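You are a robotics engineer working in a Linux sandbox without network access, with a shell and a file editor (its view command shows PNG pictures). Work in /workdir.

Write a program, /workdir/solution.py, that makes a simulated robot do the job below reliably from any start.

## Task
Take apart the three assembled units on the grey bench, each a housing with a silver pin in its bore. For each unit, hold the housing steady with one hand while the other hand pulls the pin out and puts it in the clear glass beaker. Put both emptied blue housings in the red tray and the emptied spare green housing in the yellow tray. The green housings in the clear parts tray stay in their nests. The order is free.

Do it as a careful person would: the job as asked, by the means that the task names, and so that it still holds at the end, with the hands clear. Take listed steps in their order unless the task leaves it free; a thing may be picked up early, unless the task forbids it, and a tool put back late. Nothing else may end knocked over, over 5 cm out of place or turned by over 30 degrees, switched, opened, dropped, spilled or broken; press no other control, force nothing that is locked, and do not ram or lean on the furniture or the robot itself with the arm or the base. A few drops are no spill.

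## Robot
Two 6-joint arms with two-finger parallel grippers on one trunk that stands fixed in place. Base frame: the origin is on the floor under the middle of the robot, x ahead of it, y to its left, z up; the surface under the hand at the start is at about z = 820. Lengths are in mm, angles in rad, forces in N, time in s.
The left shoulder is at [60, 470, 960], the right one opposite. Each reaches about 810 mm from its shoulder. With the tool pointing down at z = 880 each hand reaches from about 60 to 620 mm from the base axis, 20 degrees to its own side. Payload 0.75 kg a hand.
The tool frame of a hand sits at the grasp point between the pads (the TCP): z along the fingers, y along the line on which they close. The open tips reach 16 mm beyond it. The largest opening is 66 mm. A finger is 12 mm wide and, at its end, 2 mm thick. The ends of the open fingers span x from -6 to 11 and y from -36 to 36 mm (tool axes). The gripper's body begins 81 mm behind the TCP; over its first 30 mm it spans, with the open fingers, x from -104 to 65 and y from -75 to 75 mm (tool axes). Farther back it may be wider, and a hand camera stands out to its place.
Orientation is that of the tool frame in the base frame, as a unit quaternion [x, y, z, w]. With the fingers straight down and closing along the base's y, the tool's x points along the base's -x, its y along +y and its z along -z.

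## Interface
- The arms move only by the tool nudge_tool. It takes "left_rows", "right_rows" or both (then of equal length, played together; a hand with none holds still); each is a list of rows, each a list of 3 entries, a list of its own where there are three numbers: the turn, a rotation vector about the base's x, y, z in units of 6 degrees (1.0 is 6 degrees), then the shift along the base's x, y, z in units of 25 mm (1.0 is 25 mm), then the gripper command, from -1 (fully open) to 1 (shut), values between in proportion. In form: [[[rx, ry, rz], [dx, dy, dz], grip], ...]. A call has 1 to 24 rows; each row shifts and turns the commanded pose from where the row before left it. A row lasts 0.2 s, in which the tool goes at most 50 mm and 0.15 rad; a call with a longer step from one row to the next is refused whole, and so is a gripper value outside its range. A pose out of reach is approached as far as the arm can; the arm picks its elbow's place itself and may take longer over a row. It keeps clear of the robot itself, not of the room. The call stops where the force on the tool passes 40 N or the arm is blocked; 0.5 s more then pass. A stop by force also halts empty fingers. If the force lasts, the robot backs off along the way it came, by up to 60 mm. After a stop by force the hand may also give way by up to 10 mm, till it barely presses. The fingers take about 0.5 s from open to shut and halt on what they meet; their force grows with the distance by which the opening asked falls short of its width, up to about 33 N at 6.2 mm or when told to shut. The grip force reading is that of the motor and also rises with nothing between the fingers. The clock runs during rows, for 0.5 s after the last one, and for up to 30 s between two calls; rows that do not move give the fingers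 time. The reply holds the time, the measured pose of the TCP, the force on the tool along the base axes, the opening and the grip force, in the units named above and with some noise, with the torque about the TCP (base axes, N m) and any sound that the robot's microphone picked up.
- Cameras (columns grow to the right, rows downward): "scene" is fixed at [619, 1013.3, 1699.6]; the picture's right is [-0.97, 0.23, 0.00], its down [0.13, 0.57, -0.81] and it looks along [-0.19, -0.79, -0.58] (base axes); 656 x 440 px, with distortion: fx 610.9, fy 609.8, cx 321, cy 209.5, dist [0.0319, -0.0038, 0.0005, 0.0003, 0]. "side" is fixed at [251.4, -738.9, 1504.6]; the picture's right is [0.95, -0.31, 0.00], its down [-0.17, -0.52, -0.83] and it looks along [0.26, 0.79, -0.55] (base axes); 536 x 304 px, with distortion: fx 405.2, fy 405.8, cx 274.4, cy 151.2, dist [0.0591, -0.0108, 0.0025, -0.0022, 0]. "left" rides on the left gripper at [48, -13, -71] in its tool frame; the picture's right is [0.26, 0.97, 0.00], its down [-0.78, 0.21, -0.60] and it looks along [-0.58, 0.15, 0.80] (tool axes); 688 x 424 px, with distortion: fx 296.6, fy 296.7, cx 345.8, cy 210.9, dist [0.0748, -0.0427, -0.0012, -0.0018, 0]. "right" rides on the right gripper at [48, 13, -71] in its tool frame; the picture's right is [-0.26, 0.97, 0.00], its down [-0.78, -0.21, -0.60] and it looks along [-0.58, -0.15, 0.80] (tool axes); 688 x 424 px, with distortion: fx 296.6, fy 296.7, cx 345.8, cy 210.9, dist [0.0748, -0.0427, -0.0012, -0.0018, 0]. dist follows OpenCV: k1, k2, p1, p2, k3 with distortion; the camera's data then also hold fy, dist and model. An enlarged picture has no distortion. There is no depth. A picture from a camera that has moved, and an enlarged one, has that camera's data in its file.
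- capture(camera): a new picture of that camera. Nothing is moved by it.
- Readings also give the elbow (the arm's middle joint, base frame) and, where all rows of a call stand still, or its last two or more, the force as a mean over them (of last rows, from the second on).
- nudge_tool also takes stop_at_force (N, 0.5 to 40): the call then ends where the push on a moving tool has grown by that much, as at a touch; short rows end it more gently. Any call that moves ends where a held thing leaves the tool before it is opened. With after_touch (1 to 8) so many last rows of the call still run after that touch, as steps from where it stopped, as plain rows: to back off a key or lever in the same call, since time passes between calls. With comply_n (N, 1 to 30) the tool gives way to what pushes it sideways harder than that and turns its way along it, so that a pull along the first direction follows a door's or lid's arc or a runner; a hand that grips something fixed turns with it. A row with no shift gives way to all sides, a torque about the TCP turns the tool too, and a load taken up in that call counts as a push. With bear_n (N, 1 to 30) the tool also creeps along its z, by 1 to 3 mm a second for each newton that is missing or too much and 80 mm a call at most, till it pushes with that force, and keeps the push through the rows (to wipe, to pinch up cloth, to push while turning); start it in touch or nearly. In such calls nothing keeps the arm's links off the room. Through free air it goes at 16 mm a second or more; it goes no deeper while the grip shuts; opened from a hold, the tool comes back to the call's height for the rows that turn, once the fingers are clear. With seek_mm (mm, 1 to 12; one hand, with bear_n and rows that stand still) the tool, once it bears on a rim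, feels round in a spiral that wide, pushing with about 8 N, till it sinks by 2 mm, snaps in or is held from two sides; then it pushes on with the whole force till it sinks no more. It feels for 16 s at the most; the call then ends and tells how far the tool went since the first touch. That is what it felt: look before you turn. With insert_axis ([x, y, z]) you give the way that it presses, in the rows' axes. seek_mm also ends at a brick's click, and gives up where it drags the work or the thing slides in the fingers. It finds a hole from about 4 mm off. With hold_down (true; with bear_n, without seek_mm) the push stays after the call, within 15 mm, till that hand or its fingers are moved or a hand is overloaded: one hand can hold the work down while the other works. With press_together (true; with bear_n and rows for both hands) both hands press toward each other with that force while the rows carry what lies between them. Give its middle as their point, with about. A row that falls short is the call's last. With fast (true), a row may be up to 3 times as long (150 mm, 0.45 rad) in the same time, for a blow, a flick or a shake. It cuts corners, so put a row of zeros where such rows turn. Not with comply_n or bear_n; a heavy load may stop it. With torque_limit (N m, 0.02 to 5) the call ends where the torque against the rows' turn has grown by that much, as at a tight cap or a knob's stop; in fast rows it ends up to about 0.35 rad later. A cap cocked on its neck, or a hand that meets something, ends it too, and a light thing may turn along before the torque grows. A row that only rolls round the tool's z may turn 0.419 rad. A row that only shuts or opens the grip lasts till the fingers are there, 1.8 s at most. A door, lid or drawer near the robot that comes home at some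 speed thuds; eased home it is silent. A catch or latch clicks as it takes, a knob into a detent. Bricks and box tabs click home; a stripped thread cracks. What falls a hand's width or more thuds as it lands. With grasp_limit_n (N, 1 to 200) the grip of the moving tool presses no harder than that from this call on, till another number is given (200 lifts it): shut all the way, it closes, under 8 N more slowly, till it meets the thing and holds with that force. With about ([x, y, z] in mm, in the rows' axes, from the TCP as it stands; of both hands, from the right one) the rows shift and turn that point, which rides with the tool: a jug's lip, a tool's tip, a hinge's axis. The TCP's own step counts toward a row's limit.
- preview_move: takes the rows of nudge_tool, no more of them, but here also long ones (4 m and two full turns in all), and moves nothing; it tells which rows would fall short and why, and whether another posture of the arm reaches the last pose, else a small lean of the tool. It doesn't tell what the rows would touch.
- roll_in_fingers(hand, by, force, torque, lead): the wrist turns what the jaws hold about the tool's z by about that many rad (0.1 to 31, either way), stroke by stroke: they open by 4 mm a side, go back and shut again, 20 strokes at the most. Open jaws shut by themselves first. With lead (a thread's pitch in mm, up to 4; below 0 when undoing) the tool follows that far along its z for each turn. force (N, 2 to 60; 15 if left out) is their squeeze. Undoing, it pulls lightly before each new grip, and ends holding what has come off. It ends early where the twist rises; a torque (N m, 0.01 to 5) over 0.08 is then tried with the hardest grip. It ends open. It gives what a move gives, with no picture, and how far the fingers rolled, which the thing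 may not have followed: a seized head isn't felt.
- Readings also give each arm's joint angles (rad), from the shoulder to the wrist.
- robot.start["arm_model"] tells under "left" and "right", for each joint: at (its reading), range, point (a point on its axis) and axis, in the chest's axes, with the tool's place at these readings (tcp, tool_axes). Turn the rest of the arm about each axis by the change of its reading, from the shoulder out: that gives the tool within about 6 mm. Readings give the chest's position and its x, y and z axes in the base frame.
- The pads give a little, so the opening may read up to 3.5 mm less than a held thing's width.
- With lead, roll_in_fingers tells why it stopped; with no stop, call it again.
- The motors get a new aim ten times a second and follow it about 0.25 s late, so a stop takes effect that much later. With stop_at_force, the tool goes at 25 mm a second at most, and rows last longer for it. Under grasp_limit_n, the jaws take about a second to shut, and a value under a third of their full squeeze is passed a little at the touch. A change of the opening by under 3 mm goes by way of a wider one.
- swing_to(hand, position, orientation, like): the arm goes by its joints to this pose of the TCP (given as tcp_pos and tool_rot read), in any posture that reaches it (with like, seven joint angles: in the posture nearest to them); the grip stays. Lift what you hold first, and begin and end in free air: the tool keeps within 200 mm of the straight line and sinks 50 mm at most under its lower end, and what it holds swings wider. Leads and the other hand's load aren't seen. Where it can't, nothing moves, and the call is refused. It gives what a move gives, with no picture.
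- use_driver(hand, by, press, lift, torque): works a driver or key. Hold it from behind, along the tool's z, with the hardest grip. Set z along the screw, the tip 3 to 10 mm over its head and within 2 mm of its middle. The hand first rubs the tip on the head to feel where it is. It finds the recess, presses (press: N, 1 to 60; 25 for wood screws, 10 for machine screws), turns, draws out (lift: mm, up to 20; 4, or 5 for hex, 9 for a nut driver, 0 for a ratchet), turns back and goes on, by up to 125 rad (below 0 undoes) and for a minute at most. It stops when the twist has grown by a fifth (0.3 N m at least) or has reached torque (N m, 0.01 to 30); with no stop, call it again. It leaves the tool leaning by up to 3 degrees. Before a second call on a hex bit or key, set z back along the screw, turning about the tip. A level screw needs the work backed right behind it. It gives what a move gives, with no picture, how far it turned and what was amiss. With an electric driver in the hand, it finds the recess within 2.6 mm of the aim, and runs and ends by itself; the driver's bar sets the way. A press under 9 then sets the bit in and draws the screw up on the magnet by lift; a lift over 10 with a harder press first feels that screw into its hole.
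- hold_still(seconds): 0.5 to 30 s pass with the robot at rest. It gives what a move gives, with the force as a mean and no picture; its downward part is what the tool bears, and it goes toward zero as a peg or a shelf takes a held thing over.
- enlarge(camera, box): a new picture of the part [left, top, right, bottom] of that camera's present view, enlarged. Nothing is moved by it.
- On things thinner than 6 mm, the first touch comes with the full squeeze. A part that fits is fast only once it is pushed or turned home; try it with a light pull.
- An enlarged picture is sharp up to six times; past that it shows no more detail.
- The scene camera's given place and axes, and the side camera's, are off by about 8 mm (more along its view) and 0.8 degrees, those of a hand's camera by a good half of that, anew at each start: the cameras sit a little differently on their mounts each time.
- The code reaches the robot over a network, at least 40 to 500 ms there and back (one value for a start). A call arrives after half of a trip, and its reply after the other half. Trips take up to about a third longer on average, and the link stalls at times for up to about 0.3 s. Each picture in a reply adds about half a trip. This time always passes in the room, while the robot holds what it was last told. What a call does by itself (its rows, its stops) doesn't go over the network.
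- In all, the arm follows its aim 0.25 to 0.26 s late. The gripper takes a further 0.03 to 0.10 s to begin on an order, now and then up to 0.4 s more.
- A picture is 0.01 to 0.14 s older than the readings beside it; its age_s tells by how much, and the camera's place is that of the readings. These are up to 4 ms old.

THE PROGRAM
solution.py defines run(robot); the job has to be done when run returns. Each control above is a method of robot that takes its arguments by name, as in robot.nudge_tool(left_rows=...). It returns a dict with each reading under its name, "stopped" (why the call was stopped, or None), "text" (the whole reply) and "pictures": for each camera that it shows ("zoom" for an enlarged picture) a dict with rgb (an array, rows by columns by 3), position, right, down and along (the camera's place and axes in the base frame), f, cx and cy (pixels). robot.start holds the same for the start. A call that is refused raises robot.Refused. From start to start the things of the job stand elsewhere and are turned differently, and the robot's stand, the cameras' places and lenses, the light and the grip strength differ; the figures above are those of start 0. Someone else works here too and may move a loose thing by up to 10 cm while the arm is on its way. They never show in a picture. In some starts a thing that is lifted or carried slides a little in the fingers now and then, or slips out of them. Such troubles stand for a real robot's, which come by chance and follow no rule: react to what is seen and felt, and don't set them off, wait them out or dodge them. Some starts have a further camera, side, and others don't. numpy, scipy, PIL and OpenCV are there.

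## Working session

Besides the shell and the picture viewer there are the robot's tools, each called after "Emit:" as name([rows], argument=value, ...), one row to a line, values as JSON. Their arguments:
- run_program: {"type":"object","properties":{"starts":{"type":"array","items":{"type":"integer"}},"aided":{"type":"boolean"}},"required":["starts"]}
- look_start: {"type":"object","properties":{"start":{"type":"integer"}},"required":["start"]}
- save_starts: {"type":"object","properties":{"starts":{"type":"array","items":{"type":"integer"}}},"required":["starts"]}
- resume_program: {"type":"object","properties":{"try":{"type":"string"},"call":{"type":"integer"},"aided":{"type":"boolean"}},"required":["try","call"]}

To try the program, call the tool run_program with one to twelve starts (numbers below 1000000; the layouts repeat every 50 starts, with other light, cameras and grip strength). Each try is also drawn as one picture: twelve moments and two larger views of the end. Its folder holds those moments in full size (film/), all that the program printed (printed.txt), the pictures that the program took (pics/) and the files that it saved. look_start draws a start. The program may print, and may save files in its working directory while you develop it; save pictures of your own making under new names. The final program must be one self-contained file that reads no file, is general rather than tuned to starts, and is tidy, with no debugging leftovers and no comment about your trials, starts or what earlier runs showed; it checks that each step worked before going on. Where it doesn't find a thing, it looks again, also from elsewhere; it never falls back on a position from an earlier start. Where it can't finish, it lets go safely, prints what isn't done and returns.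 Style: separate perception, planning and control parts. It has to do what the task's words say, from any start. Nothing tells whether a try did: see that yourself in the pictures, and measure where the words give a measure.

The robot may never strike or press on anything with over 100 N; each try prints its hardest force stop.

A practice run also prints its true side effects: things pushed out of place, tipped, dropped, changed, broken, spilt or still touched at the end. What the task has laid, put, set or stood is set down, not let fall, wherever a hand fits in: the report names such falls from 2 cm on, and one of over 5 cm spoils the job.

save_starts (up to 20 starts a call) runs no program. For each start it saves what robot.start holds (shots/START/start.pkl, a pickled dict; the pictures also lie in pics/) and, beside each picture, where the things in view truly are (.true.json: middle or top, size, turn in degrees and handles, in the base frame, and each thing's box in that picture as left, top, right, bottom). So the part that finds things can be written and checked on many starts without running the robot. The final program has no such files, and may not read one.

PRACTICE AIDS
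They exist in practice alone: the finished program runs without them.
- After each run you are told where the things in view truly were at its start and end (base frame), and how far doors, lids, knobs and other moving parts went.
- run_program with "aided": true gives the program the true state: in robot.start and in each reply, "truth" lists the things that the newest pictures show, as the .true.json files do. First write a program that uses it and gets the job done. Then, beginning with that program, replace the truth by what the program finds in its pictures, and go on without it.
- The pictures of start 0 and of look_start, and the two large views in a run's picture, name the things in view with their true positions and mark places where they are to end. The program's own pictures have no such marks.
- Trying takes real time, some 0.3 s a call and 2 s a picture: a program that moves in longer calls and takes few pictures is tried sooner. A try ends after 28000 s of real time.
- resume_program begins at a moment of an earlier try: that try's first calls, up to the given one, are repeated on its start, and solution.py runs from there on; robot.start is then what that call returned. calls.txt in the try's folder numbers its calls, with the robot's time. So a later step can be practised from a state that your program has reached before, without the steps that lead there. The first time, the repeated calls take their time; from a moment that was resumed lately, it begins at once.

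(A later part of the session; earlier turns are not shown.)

```bash
cd /workdir; ls -la . src dev runs | head -120; wc -l src/*; cat src/a_head.py
```

```text
.:
total 44
drwxr-xr-x  8 agent agent 4096 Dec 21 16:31 .
drwxr-xr-x 22 root  root  4096 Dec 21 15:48 ..
drwxr-xr-x  2 agent agent 4096 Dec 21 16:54 dev
-rw-r--r--  1 agent agent  613 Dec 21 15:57 lay.py
drwxr-xr-x  2 agent agent 4096 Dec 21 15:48 pics
drwxr-xr-x 10 agent agent 4096 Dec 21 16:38 runs
drwxr-xr-x 32 agent agent 4096 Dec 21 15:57 shots
-rw-r--r--  1 agent agent 4750 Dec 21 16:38 solution.py
drwxr-xr-x  2 agent agent 4096 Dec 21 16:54 src
drwxr-xr-x  3 agent agent 4096 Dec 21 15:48 start0

dev:
total 14292
drwxr-xr-x 2 agent agent    4096 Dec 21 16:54 .
drwxr-xr-x 8 agent agent    4096 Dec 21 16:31 ..
-rw-r--r-- 1 agent agent     544 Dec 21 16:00 cat.py
-rw-r--r-- 1 agent agent    1182 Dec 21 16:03 e1.py
-rw-r--r-- 1 agent agent     989 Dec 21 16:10 e2.py
-rw-r--r-- 1 agent agent    1048 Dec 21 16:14 e3.py
-rw-r--r-- 1 agent agent    1633 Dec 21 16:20 e4.py
-rw-r--r-- 1 agent agent    1847 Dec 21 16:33 e5.py
-rw-r--r-- 1 agent agent    1608 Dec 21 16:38 e6.py
-rw-r--r-- 1 agent agent     689 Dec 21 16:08 err.py
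-rw-r--r-- 1 agent agent     624 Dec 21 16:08 err0.py
-rw-r--r-- 1 agent agent    2374 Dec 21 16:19 err2.py
-rw-r--r-- 1 agent agent   34401 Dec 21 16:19 err_1.pkl
-rw-r--r-- 1 agent agent  318514 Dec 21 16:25 f0.png
-rw-r--r-- 1 agent agent  349151 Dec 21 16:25 f1.png
-rw-r--r-- 1 agent agent    2761 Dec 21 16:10 fing.py
-rw-r--r-- 1 agent agent    1008 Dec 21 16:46 fr.py
-rw-r--r-- 1 agent agent     983 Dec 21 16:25 gmodel.py
-rw-r--r-- 1 agent agent    1655 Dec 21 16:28 jo.py
-rw-r--r-- 1 agent agent    1062 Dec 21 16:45 kin.py
-rw-r--r-- 1 agent agent    3142 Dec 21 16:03 lib0.py
-rw-r--r-- 1 agent agent     927 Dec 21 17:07 load.py
-rw-r--r-- 1 agent agent 1780919 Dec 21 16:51 m.png
-rw-r--r-- 1 agent agent 3711291 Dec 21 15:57 m1.png
-rw-r--r-- 1 agent agent 2250648 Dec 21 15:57 m2.png
-rw-r--r-- 1 agent agent 3266631 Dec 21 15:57 m3.png
-rw-r--r-- 1 agent agent     542 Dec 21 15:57 mos.py
-rw-r--r-- 1 agent agent    6135 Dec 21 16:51 old_head.py
-rw-r--r-- 1 agent agent   12464 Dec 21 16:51 old_perc.py
-rw-r--r-- 1 agent agent     997 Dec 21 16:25 ov.py
-rw-r--r-- 1 agent agent    5191 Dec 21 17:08 p0.txt
-rw-r--r-- 1 agent agent    4695 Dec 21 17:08 p1.txt
-rw-r--r-- 1 agent agent  321420 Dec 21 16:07 s_blue0.png
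-rw-r--r-- 1 agent agent  178442 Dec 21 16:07 s_blue1.png
-rw-r--r-- 1 agent agent  326354 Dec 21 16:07 s_green0.png
-rw-r--r-- 1 agent agent  193686 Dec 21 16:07 s_green1.png
-rw-r--r-- 1 agent agent    1592 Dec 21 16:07 shape.py
-rw-r--r-- 1 agent agent    2697 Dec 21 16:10 srv0.py
-rw-r--r-- 1 agent agent    1894 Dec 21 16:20 srv1.py
-rw-r--r-- 1 agent agent  370684 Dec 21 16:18 t0.png
-rw-r--r-- 1 agent agent  378277 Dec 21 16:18 t1.png
-rw-r--r-- 1 agent agent  330857 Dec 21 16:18 t2.png
-rw-r--r-- 1 agent agent  207903 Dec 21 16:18 t3.png
-rw-r--r-- 1 agent agent  227150 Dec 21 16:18 t4.png
-rw-r--r-- 1 agent agent  190277 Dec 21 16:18 t5.png
-rw-r--r-- 1 agent agent    1186 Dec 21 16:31 t_perc.py
-rw-r--r-- 1 agent agent    1891 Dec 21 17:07 t_plan.py
-rw-r--r-- 1 agent agent     881 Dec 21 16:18 tray.py
-rw-r--r-- 1 agent agent    1360 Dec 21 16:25 two.py
-rw-r--r-- 1 agent agent    5819 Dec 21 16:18 vis0.py

runs:
total 40
drwxr-xr-x 10 agent agent 4096 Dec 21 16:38 .
drwxr-xr-x  8 agent agent 4096 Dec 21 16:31 ..
drwxr-xr-x  4 agent agent 4096 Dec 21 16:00 003_start11
drwxr-xr-x  4 agent agent 4096 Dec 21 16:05 004_start4
drwxr-xr-x  4 agent agent 4096 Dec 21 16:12 005_start11
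drwxr-xr-x  4 agent agent 4096 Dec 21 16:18 006_start1
drwxr-xr-x  4 agent agent 4096 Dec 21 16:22 007_start12
drwxr-xr-x  4 agent agent 4096 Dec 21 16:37 008_start12
drwxr-xr-x  4 agent agent 4096 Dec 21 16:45 009_start12
drwxr-xr-x  4 agent agent 4096 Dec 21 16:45 009_start5

src:
total 76
drwxr-xr-x 2 agent agent  4096 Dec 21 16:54 .
drwxr-xr-x 8 agent agent  4096 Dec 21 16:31 ..
-rw-r--r-- 1 agent agent  7830 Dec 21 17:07 a_head.py
-rw-r--r-- 1 agent agent 12278 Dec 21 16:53 b_perc.py
-rw-r--r-- 1 agent agent  2764 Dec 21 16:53 c_glass.py
-rw-r--r-- 1 agent agent 11911 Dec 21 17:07 d_world.py
-rw-r--r-- 1 agent agent 23240 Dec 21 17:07 e_plan.py
-rw-r--r-- 1 agent agent  5456 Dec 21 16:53 f_drive.py
  208 src/a_head.py
  261 src/b_perc.py
   55 src/c_glass.py
  268 src/d_world.py
  469 src/e_plan.py
  110 src/f_drive.py
 1371 total
"""Take apart three pin-and-housing units with two arms.

One hand holds a housing by its flange while the other draws the pin and stands it in the
beaker; the emptied housing then goes to the tray for its colour. Lengths are in mm and angles
in degrees. The world frame is the robot's base frame with the bench top at z = BENCH.
"""
import functools
import itertools
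from dataclasses import dataclass

import cv2
import numpy as np
from scipy import ndimage
from scipy.spatial import ConvexHull, cKDTree
from scipy.spatial.transform import Rotation

# ======================================================================================
# Dimensions and geometry
# ======================================================================================

BENCH = 820.0
UP = np.array([0.0, 0.0, 1.0])
WORK_AREA = ((220.0, 810.0), (-400.0, 400.0))
TWO_HANDED_REACH = 640.0  # no unit stands farther ahead than this

FLANGE_LENGTH, FLANGE_WIDTH, FLANGE_HEIGHT = 58.0, 48.0, 4.7
BOSS_RADIUS = {"blue": 18.1, "green": 20.0}
BOSS_HEIGHT = {"blue": 23.0, "green": 20.0}
BORE_RADIUS = 13.8
PIN_RADIUS = 12.5
PIN_LENGTH = {"blue": 57.0, "green": 48.0}
TRAY_WIDTH, TRAY_LENGTH, TRAY_HEIGHT, TRAY_FLOOR, TRAY_TAPER = 125.0, 190.0, 35.0, 3.0, 5.5
TRAY_FOR = {"blue": "red", "green": "yellow"}
HOW_MANY = {"red": 1, "yellow": 1, "blue": 2, "green": 1}
BEAKER_RIM, BEAKER_HEIGHT, BEAKER_BORE, BEAKER_SPOUT = 34.6, 94.0, 33.0, 40.0
BEAKER_FLOOR, BEAKER_RING = 3.5, 24.0

SIDES = {"left": 1, "right": -1}
UPPER_ARM, FOREARM, WRIST_TO_TOOL = 305.9, 300.0, 200.0
FULL_OPENING = 66.0
TIPS = np.array([3.7, 0.0, 16.4])  # midway between the fingers' ends, in the tool frame
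PADS = np.array([3.7, 0.0, 11.0])  # where round things are gripped


class Setback(Exception):
    """A step did not work, or cannot be done as things stand."""


def turn(vector):
    """The rotation matrix of a rotation vector."""
    return cv2.Rodrigues(np.radians(np.asarray(vector, float)))[0]


def turn_between(start, end):
    """The rotation vector, in world axes, that takes one orientation to another."""
    return Rotation.from_matrix(end @ start.T).as_rotvec(degrees=True)


def wrap(angle, period=360.0):
    return (angle + period / 2) % period - period / 2


def bearing(vector):
    return float(np.degrees(np.arctan2(vector[1], vector[0])))


def along(heading):
    return np.array([np.cos(np.radians(heading)), np.sin(np.radians(heading)), 0.0])


def length(vector):
    return float(np.linalg.norm(vector))


@dataclass(frozen=True, eq=False)
class Pose:
    """A rigid placement: origin p, axes in the columns of R."""
    p: np.ndarray
    R: np.ndarray

    def place(self, points):
        return np.asarray(points) @ self.R.T + self.p

    def local(self, points):
        return (np.asarray(points) - self.p) @ self.R

    def __matmul__(self, other):
        return Pose(self.place(other.p), self.R @ other.R)

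    def inverse(self):
        return Pose(-self.p @ self.R, self.R.T)

    def shifted(self, by):
        return Pose(self.p + by, self.R)

    def turned(self, by, pivot):
        rotation = turn(by)
        return Pose(pivot + rotation @ (self.p - pivot), rotation @ self.R)

    def varied(self, change):
        """Turned about its origin by change[:3] and shifted by change[3:]."""
        return Pose(self.p + change[3:], turn(change[:3]) @ self.R)

    def change_to(self, other):
        return np.r_[turn_between(self.R, other.R), other.p - self.p]

    @property
    def yaw(self):
        return bearing(self.R[:, 0])


def standing(x, y, yaw=0.0, z=BENCH):
    return Pose(np.array([x, y, z], float), turn([0, 0, yaw]))


def circle(radius, z=0.0, count=28):
    angles = np.arange(count) * 2 * np.pi / count
    return np.c_[radius * np.cos(angles), radius * np.sin(angles), np.full(count, z)]


def cylinder(radius, low, high):
    return np.vstack([circle(radius * 1.003, low), circle(radius * 1.003, high)])


def rounded_rectangle(size_x, size_y, radius, z):
    corners = []
    for quarter, (sx, sy) in enumerate(((1, 1), (-1, 1), (-1, -1), (1, -1))):
        angles = np.linspace(0, np.pi / 2, 5) + quarter * np.pi / 2
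        corners.append(np.c_[sx * (size_x / 2 - radius) + radius * np.cos(angles),
                             sy * (size_y / 2 - radius) + radius * np.sin(angles), np.full(5, z)])
    return np.vstack(corners)


def box(xs, ys, zs):
    return np.array(list(itertools.product(xs, ys, zs)), float)


def solid_parts(colour):
    """The convex parts of the housing or tray of this colour, in its own frame."""
    if colour in TRAY_FOR:
        flange = [rounded_rectangle(FLANGE_LENGTH, FLANGE_WIDTH, 8, z) for z in (0, FLANGE_HEIGHT)]
        return [np.vstack(flange), cylinder(BOSS_RADIUS[colour], FLANGE_HEIGHT, BOSS_HEIGHT[colour])]
    foot = rounded_rectangle(TRAY_WIDTH - 2 * TRAY_TAPER, TRAY_LENGTH - 2 * TRAY_TAPER, 14, 0)
    rim = [rounded_rectangle(TRAY_WIDTH, TRAY_LENGTH, 12, z) for z in (TRAY_HEIGHT - 1, TRAY_HEIGHT)]
    return [np.vstack([foot] + rim)]


SOLIDS = {colour: solid_parts(colour) for colour in HOW_MANY}
PIN_SOLID = {colour: cylinder(PIN_RADIUS, 0, PIN_LENGTH[colour]) for colour in TRAY_FOR}


class Linkage:
    """An arm's kinematics. A posture is (waist, shoulder, elbow, forearm roll, pitch, tool roll),
    all zero with the arm straight up."""

    def __init__(self, shoulder):
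        self.shoulder = np.asarray(shoulder, float)

    def forearm(self, posture):
        """The frame at the elbow whose z runs to the wrist."""
        waist = turn([0, 0, posture[0]])
        elbow = self.shoulder + waist @ turn([0, posture[1], 0])[:, 2] * UPPER_ARM
        return Pose(elbow, waist @ turn([0, posture[1] + posture[2], 0]))

    def tool(self, posture):
        forearm = self.forearm(posture)
        axes = forearm.R @ turn([0, 0, posture[3]]) @ turn([0, posture[4], 0]) @ turn([0, 0, posture[5]])
        return Pose(forearm.place(FOREARM * UP) + axes[:, 2] * WRIST_TO_TOOL, axes)

    def posture(self, tool):
        """The posture with the elbow up and a positive pitch; a straight arm if out of reach."""
        wrist = tool.p - tool.R[:, 2] * WRIST_TO_TOOL - self.shoulder
        cosine = (wrist @ wrist - UPPER_ARM ** 2 - FOREARM ** 2) / (2 * UPPER_ARM * FOREARM)
        elbow = np.arccos(np.clip(cosine, -1, 1))
        shoulder = (np.arctan2(np.hypot(*wrist[:2]), wrist[2])
                    - np.arctan2(FOREARM * np.sin(elbow), UPPER_ARM + FOREARM * np.cos(elbow)))
        arm = [bearing(wrist), np.degrees(shoulder), np.degrees(elbow)]
        rest = self.forearm(arm).R.T @ tool.R
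        pitch = np.degrees(np.arccos(np.clip(rest[2, 2], -1, 1)))
        return np.array(arm + [bearing(rest[:, 2]), pitch, bearing(rest[2] * [-1, 1, 1])])


def slopes(function, x):
    """A function's value and Jacobian."""
    value = function(x)
    return value, np.array([function(x + 1e-3 * step) - value for step in np.eye(len(x))]).T / 1e-3


def robust_weights(misfit, scale):
    """Neighbouring points of an outline are not independent, so they count as 30 at most."""
    return min(1, 30 / len(misfit)) / max(1, scale / 4) ** 2 / (1 + (misfit / scale) ** 2)


def solve(residuals, spread, scales, start=None, rounds=5):
    """Robust least squares with a zero-mean Gaussian prior; residuals are in units of their noise."""
    prior = 1 / np.asarray(spread, float) ** 2
    x = np.zeros(len(prior)) if start is None else np.array(start, float)
    for scale in scales:
        for _ in range(rounds):
            misfit, jacobian = slopes(residuals, x)
            weighted = jacobian.T * robust_weights(misfit, scale)
            step = np.linalg.solve(np.diag(prior) + weighted @ jacobian, -prior * x - weighted @ misfit)
            x += step
            if np.abs(step).max() < 0.02 * scale:
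                break
    return x
```

```bash
cd /workdir; cat src/b_perc.py src/c_glass.py
```

```text
# ======================================================================================
# Perception: pictures
# ======================================================================================

class View:
    """A white-balanced picture, its lens, and the camera model that tells where it was taken."""

    def __init__(self, picture, camera, posture=None):
        self.camera, self.posture = camera, posture
        self.image = white_balanced(picture["rgb"])
        self.size = np.array(self.image.shape[1::-1])
        self.f = picture["f"]
        self.lens = np.array([[self.f, 0, picture["cx"]],
                              [0, picture.get("fy", self.f), picture["cy"]], [0, 0, 1.0]])
        self.distortion = np.array(picture.get("dist", np.zeros(5)), float)
        axes = np.array([picture["right"], picture["down"], picture["along"]], float).T
        self.stated = Pose(np.array(picture["position"], float), Rotation.from_matrix(axes).as_matrix())
        brightest = self.image.max(2)
        black = (brightest < 88) & (brightest - self.image.min(2) < 8 + 0.15 * brightest)
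        self.robot = ndimage.binary_opening(black, np.ones((7, 7)))  # the robot is nearly black
        self.near_robot = ndimage.binary_dilation(self.robot, iterations=4)

    @property
    def pose(self):
        return self.camera.viewpoint(self, self.camera.errors)

    def pixels(self, points, pose=None):
        """Where world points appear; those behind the camera or far outside its field at -1e4."""
        local = (pose or self.pose).local(points)
        flat = local[..., :2] / np.maximum(local[..., 2:], 1e-3)
        x, y = flat[..., 0], flat[..., 1]
        square = x * x + y * y
        k1, k2, p1, p2, k3 = self.distortion
        radial = 1 + square * (k1 + square * (k2 + square * k3))
        bent = np.stack([x * radial + 2 * p1 * x * y + p2 * (square + 2 * x * x),
                         y * radial + p1 * (square + 2 * y * y) + 2 * p2 * x * y], -1)
        return np.where(square[..., None] < 2.2, bent * np.diag(self.lens)[:2] + self.lens[:2, 2], -1e4)

    def flatten(self, pixels):
        """Pixels as undistorted coordinates on the plane one unit before the camera."""
        pixels = np.asarray(pixels, float).reshape(-1, 1, 2)
        return cv2.undistortPoints(pixels, self.lens, self.distortion).reshape(-1, 2)

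    def on_level(self, pixel, z):
        """Where the ray of a pixel meets the level z."""
        pose = self.pose
        ray = pose.R @ np.r_[self.flatten(pixel)[0], 1.0]
        return pose.p + ray * (z - pose.p[2]) / min(ray[2], -1e-3)

    def scale_at(self, point):
        """Pixels per mm at a world point."""
        return self.f / max(self.pose.local(point)[2], 1.0)

    def shows(self, pixels):
        """Which of these pixels lie in the picture and are not hidden by the robot."""
        inside = ((pixels > 1) & (pixels < self.size - 2)).all(-1)
        return inside & (sample(self.near_robot, pixels) < 0.5)


def white_balanced(rgb):
    """The picture scaled so that its grey parts, mostly the bench, are (150, 150, 150)."""
    image = np.asarray(rgb, np.float32)
    few = image[::4, ::4].reshape(-1, 3)
    high, low = few.max(1), few.min(1)
    grey = few[(high > 75) & (high < 240) & (high - low < 0.33 * high)]
    return image * (150 / np.median(grey, 0)) if len(grey) > 100 else image


def sample(picture, pixels):
    """Bilinear values of a one-channel picture; zero outside it."""
    return ndimage.map_coordinates(picture, [pixels[..., 1], pixels[..., 0]], np.float32, order=1)


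def colour_score(image, colour):
    """Positive on things of this colour; it passes zero at their edge."""
    red, green, blue = np.moveaxis(image, -1, 0)
    if colour == "blue":
        return blue - 1.3 * np.maximum(red, green) - 8
    if colour == "green":
        return np.minimum(green - 1.45 * red - 12, 3 * (green - blue) + 10)
    if colour == "red":
        return red - 1.5 * np.maximum(green, blue) - 8
    return np.minimum(red, 1.15 * green) - 1.6 * blue - 8


def edge_of(mask, score):
    """The sub-pixel points on the mask's border at which the score passes zero."""
    points = []
    for dy, dx in ((1, 0), (0, 1)):
        height, width = mask.shape[0] - dy, mask.shape[1] - dx
        first, second = score[:height, :width], score[dy:, dx:]
        y, x = np.nonzero((mask[:height, :width] != mask[dy:, dx:]) & (first * second < 0))
        share = first[y, x] / (first[y, x] - second[y, x])
        points.append(np.c_[x + dx * share, y + dy * share])
    return np.vstack(points)


def thinned(points, count):
    return points[np.linspace(0, len(points) - 1, min(count, len(points))).astype(int)]


def silhouette(points):
    """The convex outline of points in a camera's frame, on the plane one unit before it."""
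    flat = points[:, :2] / np.maximum(points[:, 2:], 5.0)
    return flat[cv2.convexHull((flat * 1000).astype(np.float32), returnPoints=False).ravel()]


def outside_by(outline, points):
    """The signed distance of points from a convex outline."""
    edges = np.roll(outline, -1, 0) - outline
    normals = edges[:, ::-1] * [1, -1] / np.maximum(np.hypot(*edges.T), 1e-12)[:, None]
    return (points @ normals.T - (normals * outline).sum(1)).max(1)


@dataclass(eq=False)
class Blob:
    middle: np.ndarray
    area: int
    edge: np.ndarray  # flattened, without the stretches that the robot or the border cuts


def find_blobs(view, colour):
    score = colour_score(view.image, colour)
    labels, _ = ndimage.label(ndimage.binary_closing(score > 0) | (score > 0))
    blobs = []
    for label, window in enumerate(ndimage.find_objects(labels), 1):
        window = tuple(slice(max(0, span.start - 2), span.stop + 2) for span in window)
        mask = labels[window] == label
        if mask.sum() < 60:
            continue
        mask = ndimage.binary_fill_holes(mask)
        corner = np.array([window[1].start, window[0].start])
        edge = edge_of(mask, score[window]) + corner
        edge = edge[view.shows(edge)]
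        if len(edge) >= 24:
            blobs.append(Blob(np.argwhere(mask).mean(0)[::-1] + corner, int(mask.sum()), view.flatten(edge)))
    return blobs


class Sighting:
    """The pose at which the silhouette of some convex parts fits edge points of one view.

    Points that an occluder, a convex part given in the same frame, may explain are left out.
    """

    def __init__(self, view, parts, edge, pose, occluder=None, grain=0.17):
        self.view, self.parts, self.occluder, self.pose = view, parts, occluder, pose
        self.camera = view.pose
        self.edge = self.used = thinned(edge, 160)
        self.distance = length(pose.p - self.camera.p)
        self.noise = max(0.4 / view.f, grain / self.distance)
        self.swell = 0.0  # blur makes a whole outline a little too wide or too narrow

    def misfit(self, pose, swell):
        relative = self.camera.inverse() @ pose
        gaps = [outside_by(silhouette(relative.place(part)), self.used) for part in self.parts]
        return np.min(gaps, 0) / self.noise - swell

    def refine(self, spread, errors, rounds=5):
        """Fit within the spread of (turn, shift), allowing for each of these errors (mm) in turn."""
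        start, change = self.pose, np.zeros(7)
        for error in errors:
            if self.occluder is not None:
                outline = silhouette(self.camera.local(self.pose.place(self.occluder)))
                free = outside_by(outline, self.edge) > 3 * self.noise
                self.used = self.edge[free] if free.sum() > 12 else self.edge
            scale = max(1.5, error / self.distance / self.noise)
            change = solve(lambda x: self.misfit(start.varied(x[1:]), x[0]), np.r_[1.0, spread],
                           [scale], change, rounds)
            self.pose, self.swell = start.varied(change[1:]), change[0]
        return self

    @property
    def agreement(self):
        """The share of the edge that lies on the outline."""
        return float(np.mean(np.abs(self.misfit(self.pose, self.swell)) < 2.5))

    @property
    def spill(self):
        """The share of the edge that lies outside the outline, which no shadow or label explains."""
        return float(np.mean(self.misfit(self.pose, self.swell) > 4))

    @property
    def coverage(self):
        """The share of the whole outline that the edge confirms."""
        outline = silhouette(self.camera.local(self.pose.place(np.vstack(self.parts))))
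        offsets = self.used[np.abs(self.misfit(self.pose, self.swell)) < 2.5] - outline.mean(0)
        offsets = offsets @ np.linalg.inv(np.linalg.cholesky(np.cov(outline.T) + 1e-12 * np.eye(2))).T
        sectors = np.bincount(np.floor(np.arctan2(*offsets.T) / np.pi * 8).astype(int) % 16, minlength=16)
        return float(np.mean(sectors >= 2))

    @property
    def convincing(self):
        return self.coverage > 0.5 and self.agreement > 0.5 and self.spill < 0.15

    def as_measurement(self):
        """(W, b) such that W @ change + b is the fit's whitened misfit for a change of the pose."""
        misfit, jacobian = slopes(lambda x: self.misfit(self.pose.varied(x[1:]), x[0]),
                                  np.r_[self.swell, np.zeros(6)])
        rows = np.c_[jacobian, misfit] * np.sqrt(robust_weights(misfit, 1.5))[:, None]
        triangle = np.linalg.qr(np.vstack([rows, np.r_[1.0, np.zeros(6), self.swell]]), "r")
        return triangle[1:7, 1:7], triangle[1:7, 7]


def fit_blob(view, blob, colour, occluder, spread, level=BENCH):
    """The best fit of an upright housing or tray to a blob, whatever its place and yaw."""
    size = 20 if colour in TRAY_FOR else 60
    x, y, _ = view.on_level(blob.middle, level + size / 2.5)
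    fits = [Sighting(view, SOLIDS[colour], blob.edge, standing(x, y, yaw, level), occluder)
            .refine([1e-3, 1e-3, 90, 150, 150, 1e-3], (size, size / 5), rounds=3) for yaw in (0, 45, 90, 135)]
    best = min(fits, key=lambda fit: np.log1p(np.abs(fit.misfit(fit.pose, fit.swell)) / 3).mean())
    return best.refine([spread[0], spread[1], 90, 150, 150, spread[5]], (size / 5, size / 15, 0))


# ---- The hand cameras' true place on the hands, from the fingers in their pictures ----

def finger_end(sign):
    """The last 35 mm of a fully open finger, in the tool frame."""
    half = FULL_OPENING / 2
    return np.vstack([box((-1.3, 8.7), sign * (half + np.array([0, 1.65])), [TIPS[2]]),
                      box((-13.2, 16.1), sign * (half + np.array([3.1, 15.9])), [TIPS[2] - 35])])


def fit_mount(views, nominal):
    """The camera's pose in the tool frame, and how well it fits, from views with open fingers.

    The fingers stay put while the background changes, so the brightest of several views shows them
    on a light ground.
    """
    view = views[0]
    score = 95 - np.max([other.image.max(2) for other in views], 0)
    labels, _ = ndimage.label(ndimage.binary_opening(score > 0, iterations=2))
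    large = np.bincount(labels.ravel()) > 6000
    large[0] = False
    mask = ndimage.binary_dilation(large[labels], iterations=3) & (score > 0)
    edge = edge_of(ndimage.binary_fill_holes(mask), score)
    fingers, tips = [], []
    for sign in (-1, 1):
        end, root = view.pixels(finger_end(sign).reshape(2, 4, 3).mean(1), nominal)
        near = edge[np.linalg.norm(edge - end, axis=1) < 80]
        if len(near) < 40:
            return nominal, 0.0
        tip = near[np.argmax(near @ (end - root))]
        tips.append((finger_end(sign)[:4].mean(0), tip))
        fingers.append((finger_end(sign),
                        view.flatten(thinned(edge[np.linalg.norm(edge - tip, axis=1) < 90], 150))))

    def tip_misfit(change):
        return np.concatenate([view.pixels(point, nominal.varied(change)) - tip for point, tip in tips]) / 4

    def misfit(change):
        camera = nominal.varied(change)
        return np.concatenate([outside_by(silhouette(camera.local(finger)), points)
                               for finger, points in fingers]) * view.f / 0.3

    spread = [0.3] * 3 + [3.5] * 3
    change = solve(tip_misfit, spread, (10,))
    change = solve(misfit, spread, (20, 6, 2), change, rounds=8)
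    return nominal.varied(change), float(np.mean(np.abs(misfit(change)) < 2))


# ---- The beaker: its rim shows as a thin dark ring ----

RIM = circle(BEAKER_RIM, BEAKER_HEIGHT, 72)


def ridge(inner, middle, outer):
    """How much darker a spot is than both of its neighbours, as a share of their brightness."""
    ground = np.minimum(inner, outer)
    return np.where(np.minimum(ground, middle) > 0, np.clip(1 - middle / (ground + 15), -0.1, 0.3), 0)


def rim_scores(view, xs, ys):
    """How much a beaker's rim shows round each place of a grid with 1 mm steps."""
    border = int(BEAKER_RIM) + 8
    wide = [np.arange(axis[0] - border, axis[-1] + border + 0.5) for axis in (xs, ys)]
    plane = np.stack(np.meshgrid(*wide, [BENCH + BEAKER_HEIGHT], indexing="ij"), -1)[:, :, 0]
    level = sample(view.image.mean(2) * ~view.robot, view.pixels(plane))

    def ring_point(radius, heading):
        x, y = np.round(border + radius * along(heading)[:2]).astype(int)
        return level[x:x + len(xs), y:y + len(ys)]

    return np.mean([ridge(*(ring_point(BEAKER_RIM + step, heading) for step in (-4, 0, 4)))
                    for heading in range(0, 360, 9)], 0)


def best_rim_place(views, x_range, y_range):
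    """The place that the views together take for the beaker's, and the strength of their vote."""
    xs, ys = np.arange(*x_range), np.arange(*y_range)
    slack = 1 if len(views) == 1 else 7
    votes = sum(ndimage.maximum_filter(rim_scores(view, xs, ys), slack) for view in views)
    row, column = np.unravel_index(np.argmax(ndimage.uniform_filter(votes, slack)), votes.shape)
    return standing(xs[row], ys[column]), float(votes[row, column])


def sight_rim(view, pose, spread):
    """Fit the rim to the dark line near where this pose puts it; None if there is too little."""
    on_rim = view.pixels(pose.place(RIM))
    tangent = np.roll(on_rim, -1, 0) - np.roll(on_rim, 1, 0)
    across = tangent[:, ::-1] * [1, -1] / np.maximum(np.linalg.norm(tangent, axis=1), 1e-6)[:, None]
    scale = view.scale_at(pose.place(BEAKER_HEIGHT * UP))
    steps = np.linspace(-1, 1, 41) * (2.5 * scale + 1)
    grey = ndimage.gaussian_filter(view.image.mean(2), max(0.3, 0.6 * scale)) * ~view.robot
    lines = on_rim[:, None] + steps[:, None] * across[:, None]
    inner, middle, outer = (sample(grey, lines + side * (2.2 * scale + 1) * across[:, None])
                            for side in (-1, 0, 1))
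    darkest = np.argmax((np.minimum(inner, outer) - middle) * (ridge(inner, middle, outer) > 0), 1)
    rows = np.arange(len(RIM))
    points = lines[rows, darkest]
    found = (ridge(inner, middle, outer)[rows, darkest] > 0.14) & (darkest % 40 != 0) & view.shows(points)
    if found.sum() < 22:
        return None
    return Sighting(view, [RIM], view.flatten(points[found]), pose, grain=0.35).refine(spread, (1.5, 0))
```

```bash
cd /workdir; cat src/d_world.py src/f_drive.py
```

```text
# ======================================================================================
# Perception: the scene and the robot's own errors, estimated together
# ======================================================================================

FIXED_CAMERA_DOUBT = np.array([0.8] * 3 + [10.0] * 3)
JOINT_DOUBT = np.array([1.0, 1.0, 1.3, 3.0, 2.5, 3.0])
STAND_DOUBT = np.array([3.0] * 3)
SLACK_DOUBT = np.array([0.3] * 3 + [1.2] * 3)
ANYWHERE = np.array([0.3, 0.3, 60.0, 100.0, 100.0, 0.7])
NUDGED = np.array([1.0, 1.0, 3.0, 3.0, 3.0, 1.2])
SHAPE_DOUBT = {"housing": np.array([0.4] * 3 + [0.3] * 3), "other": np.array([0.3] * 3 + [0.8] * 3)}


class FixedCamera:
    def __init__(self, picture):
        self.errors = np.zeros(6)
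        self.overview = View(picture, self)

    @staticmethod
    def viewpoint(view, errors):
        return view.stated.varied(errors)


class Arm:
    """An arm as it truly is. Its errors are six joint offsets, a shift of its stand, and a slack
    at the tool that holds only near the present posture."""

    def __init__(self, name, shoulder):
        self.name, self.side = name, SIDES[name]
        self.linkage = Linkage(shoulder)
        self.errors = np.zeros(15)
        self.posture = None  # as read
        self.mount = None  # the camera in the tool frame
        self.opening = FULL_OPENING
        self.load = None  # points of what it holds, in the tool frame

    def pose_at(self, posture, errors=None):
        errors = self.errors if errors is None else errors
        return self.linkage.tool(posture + errors[:6]).shifted(errors[6:9]).varied(errors[9:])

    def posture_for(self, pose):
        return self.linkage.posture(pose.varied(-self.errors[9:]).shifted(-self.errors[6:9])) - self.errors[:6]

    @property
    def pose(self):
        return self.pose_at(self.posture)

    def viewpoint(self, view, errors):
        return self.pose_at(view.posture, errors) @ self.mount


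class Thing:
    """A housing or tray, named by its colour, or the beaker."""

    def __init__(self, kind, pose):
        self.kind, self.base, self.errors = kind, pose, np.zeros(6)
        self.with_pin = kind in TRAY_FOR
        self.carried = False
        self.seen_in = None

    @property
    def pose(self):
        return self.base.varied(self.errors)

    @property
    def footing(self):
        """Its pose without the estimate's tilt."""
        pose = self.pose
        return standing(*pose.p[:2], pose.yaw, pose.p[2])

    @property
    def occluder(self):
        return PIN_SOLID[self.kind] if self.with_pin else None


class Estimator:
    """A Kalman filter over the errors of cameras, arms and things."""

    def __init__(self):
        self.slots = {}
        self.covariance = np.zeros((0, 0))

    def enrol(self, owner, spread):
        self.slots[owner] = len(self.covariance) + np.arange(len(spread))
        self.covariance = np.pad(self.covariance, (0, len(spread)))
        self.loosen(owner, spread)

    def loosen(self, owner, spread, keep=1.0):
        """Keep only a share of what is known of an owner's errors, and add this spread."""
        slot, keep = self.slots[owner], keep * np.ones(len(spread))
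        owner.errors *= keep
        self.covariance[slot] *= keep[:, None]
        self.covariance[:, slot] *= keep
        self.covariance[slot, slot] += np.square(spread)

    def linked(self, view, thing):
        """The slots and errors that bear on a view of a thing, and the relative pose they give."""
        camera, split = view.camera, len(view.camera.errors)

        def relative(errors):
            return camera.viewpoint(view, errors[:split]).inverse() @ thing.base.varied(errors[split:])

        return np.r_[self.slots[camera], self.slots[thing]], np.r_[camera.errors, thing.errors], relative

    def doubt(self, view, thing):
        """The spread of a thing's turn and shift as it should appear in a view."""
        slots, errors, relative = self.linked(view, thing)
        camera, expected = view.pose, thing.pose
        _, jacobian = slopes(lambda x: expected.change_to(camera @ relative(x)), errors)
        return np.sqrt(np.diag(jacobian @ self.covariance[np.ix_(slots, slots)] @ jacobian.T))

    def update(self, thing, sighting, gate=25.0):
        """Take a sighting in, unless it contradicts what is known."""
        slots, prior, relative = self.linked(sighting.view, thing)
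        weights, offset = sighting.as_measurement()
        shape = weights * SHAPE_DOUBT["housing" if thing.kind in TRAY_FOR else "other"]
        errors = prior
        for _ in range(3):
            misfit, jacobian = slopes(
                lambda x: weights @ sighting.pose.change_to(sighting.camera @ relative(x)) + offset, errors)
            surprise = jacobian @ (errors - prior) - misfit
            cross = self.covariance[:, slots] @ jacobian.T
            trust = np.linalg.inv(jacobian @ cross[slots] + shape @ shape.T + np.eye(6))
            change = cross @ trust @ surprise
            errors = prior + change[slots]
        if surprise @ trust @ surprise > gate:
            return False
        for owner, slot in self.slots.items():
            owner.errors += change[slot]
        self.covariance -= cross @ trust @ cross.T
        thing.seen_in = sighting.view
        return True


class World:
    """What is known of the robot and of the things of the job."""

    def __init__(self, start):
        self.estimator = Estimator()
        self.things = []
        self.row = np.array([np.inf, 0.0])  # the middle of the units as they stood at first
        self.cameras = {name: FixedCamera(picture) for name, picture in start["pictures"].items()
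                        if name not in SIDES}
        self.arms = {name: Arm(name, np.add(start["chest position"], start["arm_model"][name]["point"][1]))
                     for name in SIDES}
        for camera in self.cameras.values():
            self.estimator.enrol(camera, FIXED_CAMERA_DOUBT)
        for arm in self.arms.values():
            self.estimator.enrol(arm, np.r_[JOINT_DOUBT, STAND_DOUBT, SLACK_DOUBT])

    def all_of(self, *kinds):
        return [thing for thing in self.things if thing.kind in kinds]

    def the(self, kind):
        if not self.all_of(kind):
            raise Setback(f"the {kind if kind == 'beaker' else kind + ' tray'} was not found")
        return self.all_of(kind)[0]

    def other(self, arm):
        return next(other for other in self.arms.values() if other is not arm)

    def add(self, kind, pose):
        thing = Thing(kind, pose)
        self.things.append(thing)
        self.estimator.enrol(thing, ANYWHERE)
        return thing

    def put(self, thing, pose, spread):
        thing.base = pose
        self.estimator.loosen(thing, spread, keep=0.0)

    def arm_moved(self, arm, posture):
        """The slack measured in one posture fades with the distance from it."""
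        if arm.posture is not None:
            change = arm.linkage.tool(arm.posture).change_to(arm.linkage.tool(posture))
            keep = np.exp(-length(change[:3]) / 60 - length(change[3:]) / 400)
            self.estimator.loosen(arm, np.r_[np.zeros(9), SLACK_DOUBT * np.sqrt(1 - keep ** 2)],
                                  np.r_[np.ones(9), np.full(6, keep)])
        arm.posture = posture

    def observe(self, view):
        """Follow the things that a view shows, also those that are new or have been moved."""
        blobs = {colour: find_blobs(view, colour) for colour in HOW_MANY}
        for colour in HOW_MANY:
            for thing in self.all_of(colour):
                if not thing.carried:
                    self.follow(view, thing, blobs[colour])
        for colour in HOW_MANY:
            for blob in sorted(blobs[colour], key=lambda blob: -blob.area):
                self.identify(view, blob, colour)
        for beaker in self.all_of("beaker"):
            self.follow_beaker(view, beaker)

    def follow(self, view, thing, blobs):
        """Fit a thing where it is expected; the blobs that it explains are taken off the list."""
        corners = view.pose.local(thing.pose.place(np.vstack(SOLIDS[thing.kind])))
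        if corners[:, 2].min() < 20:
            return
        doubt = self.estimator.doubt(view, thing)
        error = 2 * length(doubt[3:]) + 1
        own = [blob for blob in blobs if
               outside_by(silhouette(corners), view.flatten(blob.middle))[0] < error / corners[:, 2].mean()]
        if not own:
            return
        edge = np.vstack([blob.edge for blob in own])
        sighting = Sighting(view, SOLIDS[thing.kind], edge, thing.pose, thing.occluder)
        sighting.refine(2 * doubt + 0.3, (error, error / 3, 0))
        if sighting.agreement > 0.5 and sighting.coverage > 0.2 and self.estimator.update(thing, sighting):
            blobs[:] = [blob for blob in blobs if blob not in own]

    def identify(self, view, blob, colour):
        """Take an unexplained blob for a thing that has been moved, or for one not seen before."""
        place = view.on_level(blob.middle, BENCH + 10)
        is_housing = colour in TRAY_FOR
        full = FLANGE_LENGTH * FLANGE_WIDTH if is_housing else TRAY_WIDTH * TRAY_LENGTH
        if not in_work_area(place) or not 0.1 < blob.area / view.scale_at(place) ** 2 / full < 2.6:
            return
        unseen = [thing for thing in self.all_of(colour) if thing.seen_in is not view and not thing.carried]
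        thing = min(unseen, key=lambda thing: length(thing.pose.p - place), default=None)
        is_new = len(self.all_of(colour)) < HOW_MANY[colour] and not (is_housing and place[0] > TWO_HANDED_REACH)
        if thing is None or length(thing.pose.p - place) > (65 if is_new else 150):
            if not is_new:
                return
            thing = None
        occluder = thing.occluder if thing else PIN_SOLID.get(colour)
        spread = 2 * self.estimator.doubt(view, thing) + 0.5 if thing else np.array([2, 2, 0, 0, 0, 15.0])
        sighting = fit_blob(view, blob, colour, occluder, spread)
        if not sighting.convincing:
            return
        thing = thing or self.add(colour, standing(*sighting.pose.p[:2], sighting.pose.yaw))
        if abs(wrap(sighting.pose.yaw - thing.pose.yaw)) > 90:
            sighting.pose = sighting.pose @ standing(0, 0, 180, 0)
        self.accept(thing, sighting)

    def accept(self, thing, sighting):
        """Take in a trusted sighting; if it contradicts what is known, the thing has been moved."""
        if not self.estimator.update(thing, sighting):
            self.put(thing, standing(*sighting.pose.p[:2], sighting.pose.yaw, thing.pose.p[2]), ANYWHERE)
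            self.estimator.update(thing, sighting, gate=60.0)

    def follow_beaker(self, view, beaker):
        x, y, _ = beaker.pose.p
        doubt = self.estimator.doubt(view, beaker)
        spread = np.r_[2 * doubt[:2] + 0.3, 1e-3, 5, 5, 2 * doubt[5] + 0.5]
        for reach, least in ((min(30, 3 * length(doubt[3:5]) + 3), 0.05), (120, 0.13)):
            place, vote = best_rim_place([view], (x - reach, x + reach), (y - reach, y + reach))
            sighting = sight_rim(view, place, spread) if vote > least else None
            if sighting is None or sighting.agreement < 0.7:
                continue
            if sighting.convincing:
                self.accept(beaker, sighting)
            if beaker.seen_in is view or self.estimator.update(beaker, sighting):
                return

    def find_beaker(self, views):
        place, vote = best_rim_place(views, *WORK_AREA)
        if vote < 0.2:
            return
        beaker = (self.all_of("beaker") or [self.add("beaker", place)])[0]
        self.put(beaker, place, np.array([0.3, 0.3, 1e-3, 5, 5, 0.7]))
        for view in views:
            self.follow_beaker(view, beaker)


def in_work_area(point):
    return all(low < value < high for value, (low, high) in zip(point, WORK_AREA))


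# ======================================================================================
# Control: single motions
# ======================================================================================

ROW_SHIFT, ROW_TURN, ROWS_PER_CALL = 25.0, 6.0, 24  # a row's units, and the most rows in a call
LONGEST_SHIFT, LONGEST_TURN = 45.0, 7.5


def half_play(posture):
    """How far a joint's aim runs ahead of it while it turns; friction grows with its load."""
    lever = UPPER_ARM * abs(np.sin(np.radians(posture[1])))
    return np.array([0.11, 0.62 + 0.0027 * lever, 0.42, 0.17, 0.25, 0.17])


class Driver:
    """Moves the arms and takes pictures, and keeps the world up to date with both."""

    def __init__(self, robot, world):
        self.robot, self.world = robot, world
        self.grip = dict.fromkeys(SIDES, -1.0)
        self.lead = {name: np.zeros(6) for name in SIDES}  # of each joint's aim over the joint
        self.read(robot.start)
        for name, arm in world.arms.items():
            arm.mount = arm.pose.inverse() @ View(robot.start["pictures"][name], arm).stated

    def read(self, reply):
        for name, arm in self.world.arms.items():
            if name + "_tcp_pos" in reply:
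                tool = Pose(np.array(reply[name + "_tcp_pos"], float),
                            Rotation.from_quat(reply[name + "_tool_rot"]).as_matrix())
                self.world.arm_moved(arm, arm.linkage.posture(tool))
                arm.opening = reply[name + "_grip_width"]
        return reply

    def send(self, arm, changes):
        """Play changes (turn, shift) of the arm's aim."""
        rows = []
        for change in changes:
            parts = int(max(length(change[:3]) / LONGEST_TURN, length(change[3:]) / LONGEST_SHIFT)) + 1
            row = [(change[:3] / parts / ROW_TURN).tolist(), (change[3:] / parts / ROW_SHIFT).tolist()]
            rows += [row + [self.grip[arm.name]]] * parts
        for first in range(0, len(rows), ROWS_PER_CALL):
            try:
                reply = self.read(self.robot.nudge_tool(**{arm.name + "_rows": rows[first:first + ROWS_PER_CALL]}))
            except self.robot.Refused as refusal:
                raise Setback(f"the {arm.name} arm refused a move: {refusal}") from refusal
            if reply["stopped"]:
                self.lead[arm.name] = np.zeros(6)
                raise Setback(f"the {arm.name} arm was {reply['stopped']}")

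    def run(self, arm, postures):
        """Pass through postures, taking up each joint's play where it changes direction."""
        start = previous = arm.posture
        lead = self.lead[arm.name]
        aims = [arm.linkage.tool(start + lead)]
        for posture in postures:
            play = half_play(posture)
            lead = np.clip(lead + 15 * (posture - previous), np.minimum(-play, lead), np.maximum(play, lead))
            aims.append(arm.linkage.tool(posture + lead))
            previous = posture
        self.send(arm, [first.change_to(second) for first, second in zip(aims, aims[1:])])
        stuck = np.abs(arm.posture - start) < np.maximum(0.15, 0.3 * np.abs(previous - start))
        self.lead[arm.name] = np.where(stuck, lead + previous - arm.posture, np.clip(lead, -play, play))

    def settle(self, arm, pose, within):
        """Close the gap that friction has left; return what remains of it at the fingertips."""
        for attempt in range(6):
            miss = length(arm.pose.place(TIPS) - pose.place(TIPS))
            if attempt == 5 or (miss < within and length(turn_between(arm.pose.R, pose.R)) < within):
                break
            self.run(arm, straight(arm, [arm.pose, pose]))
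        return miss

    def go(self, arm, poses, within=None, step=12.0):
        """Move the tool along straight lines through these poses."""
        postures = straight(arm, [arm.pose] + list(poses), step)
        if not all(allowed(posture, spare=0) for posture in postures):
            raise Setback(f"the {arm.name} arm cannot follow its path")
        self.run(arm, postures)
        if within and self.settle(arm, poses[-1], within) > within + 4:
            raise Setback(f"the {arm.name} hand did not get to its place")

    def set_opening(self, arm, opening):
        """Open or shut the fingers; return the width at which they came to rest."""
        self.grip[arm.name] = 1 - 2 * opening / FULL_OPENING
        self.send(arm, [np.zeros(6)])
        return arm.opening

    def picture(self, name):
        """A new view from a hand's camera or a fixed one."""
        picture = self.read(self.robot.capture(camera=name))["pictures"][name]
        if name in SIDES:
            return View(picture, self.world.arms[name], self.world.arms[name].posture)
        return View(picture, self.world.cameras[name])

    def close_up(self, name, point, reach):
        """An enlarged view from a fixed camera of what lies within reach of a point."""
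        camera = self.world.cameras[name]
        size = camera.overview.size
        half = size / size[1] * min(reach * camera.overview.scale_at(point), size[1] / 2)
        middle = np.clip(camera.overview.pixels(point), half, size - half)
        reply = self.robot.enlarge(camera=name, box=[int(value) for value in np.r_[middle - half, middle + half]])
        return View(self.read(reply)["pictures"]["zoom"], camera)

    def look(self, name):
        view = self.picture(name)
        self.world.observe(view)
        return view
```

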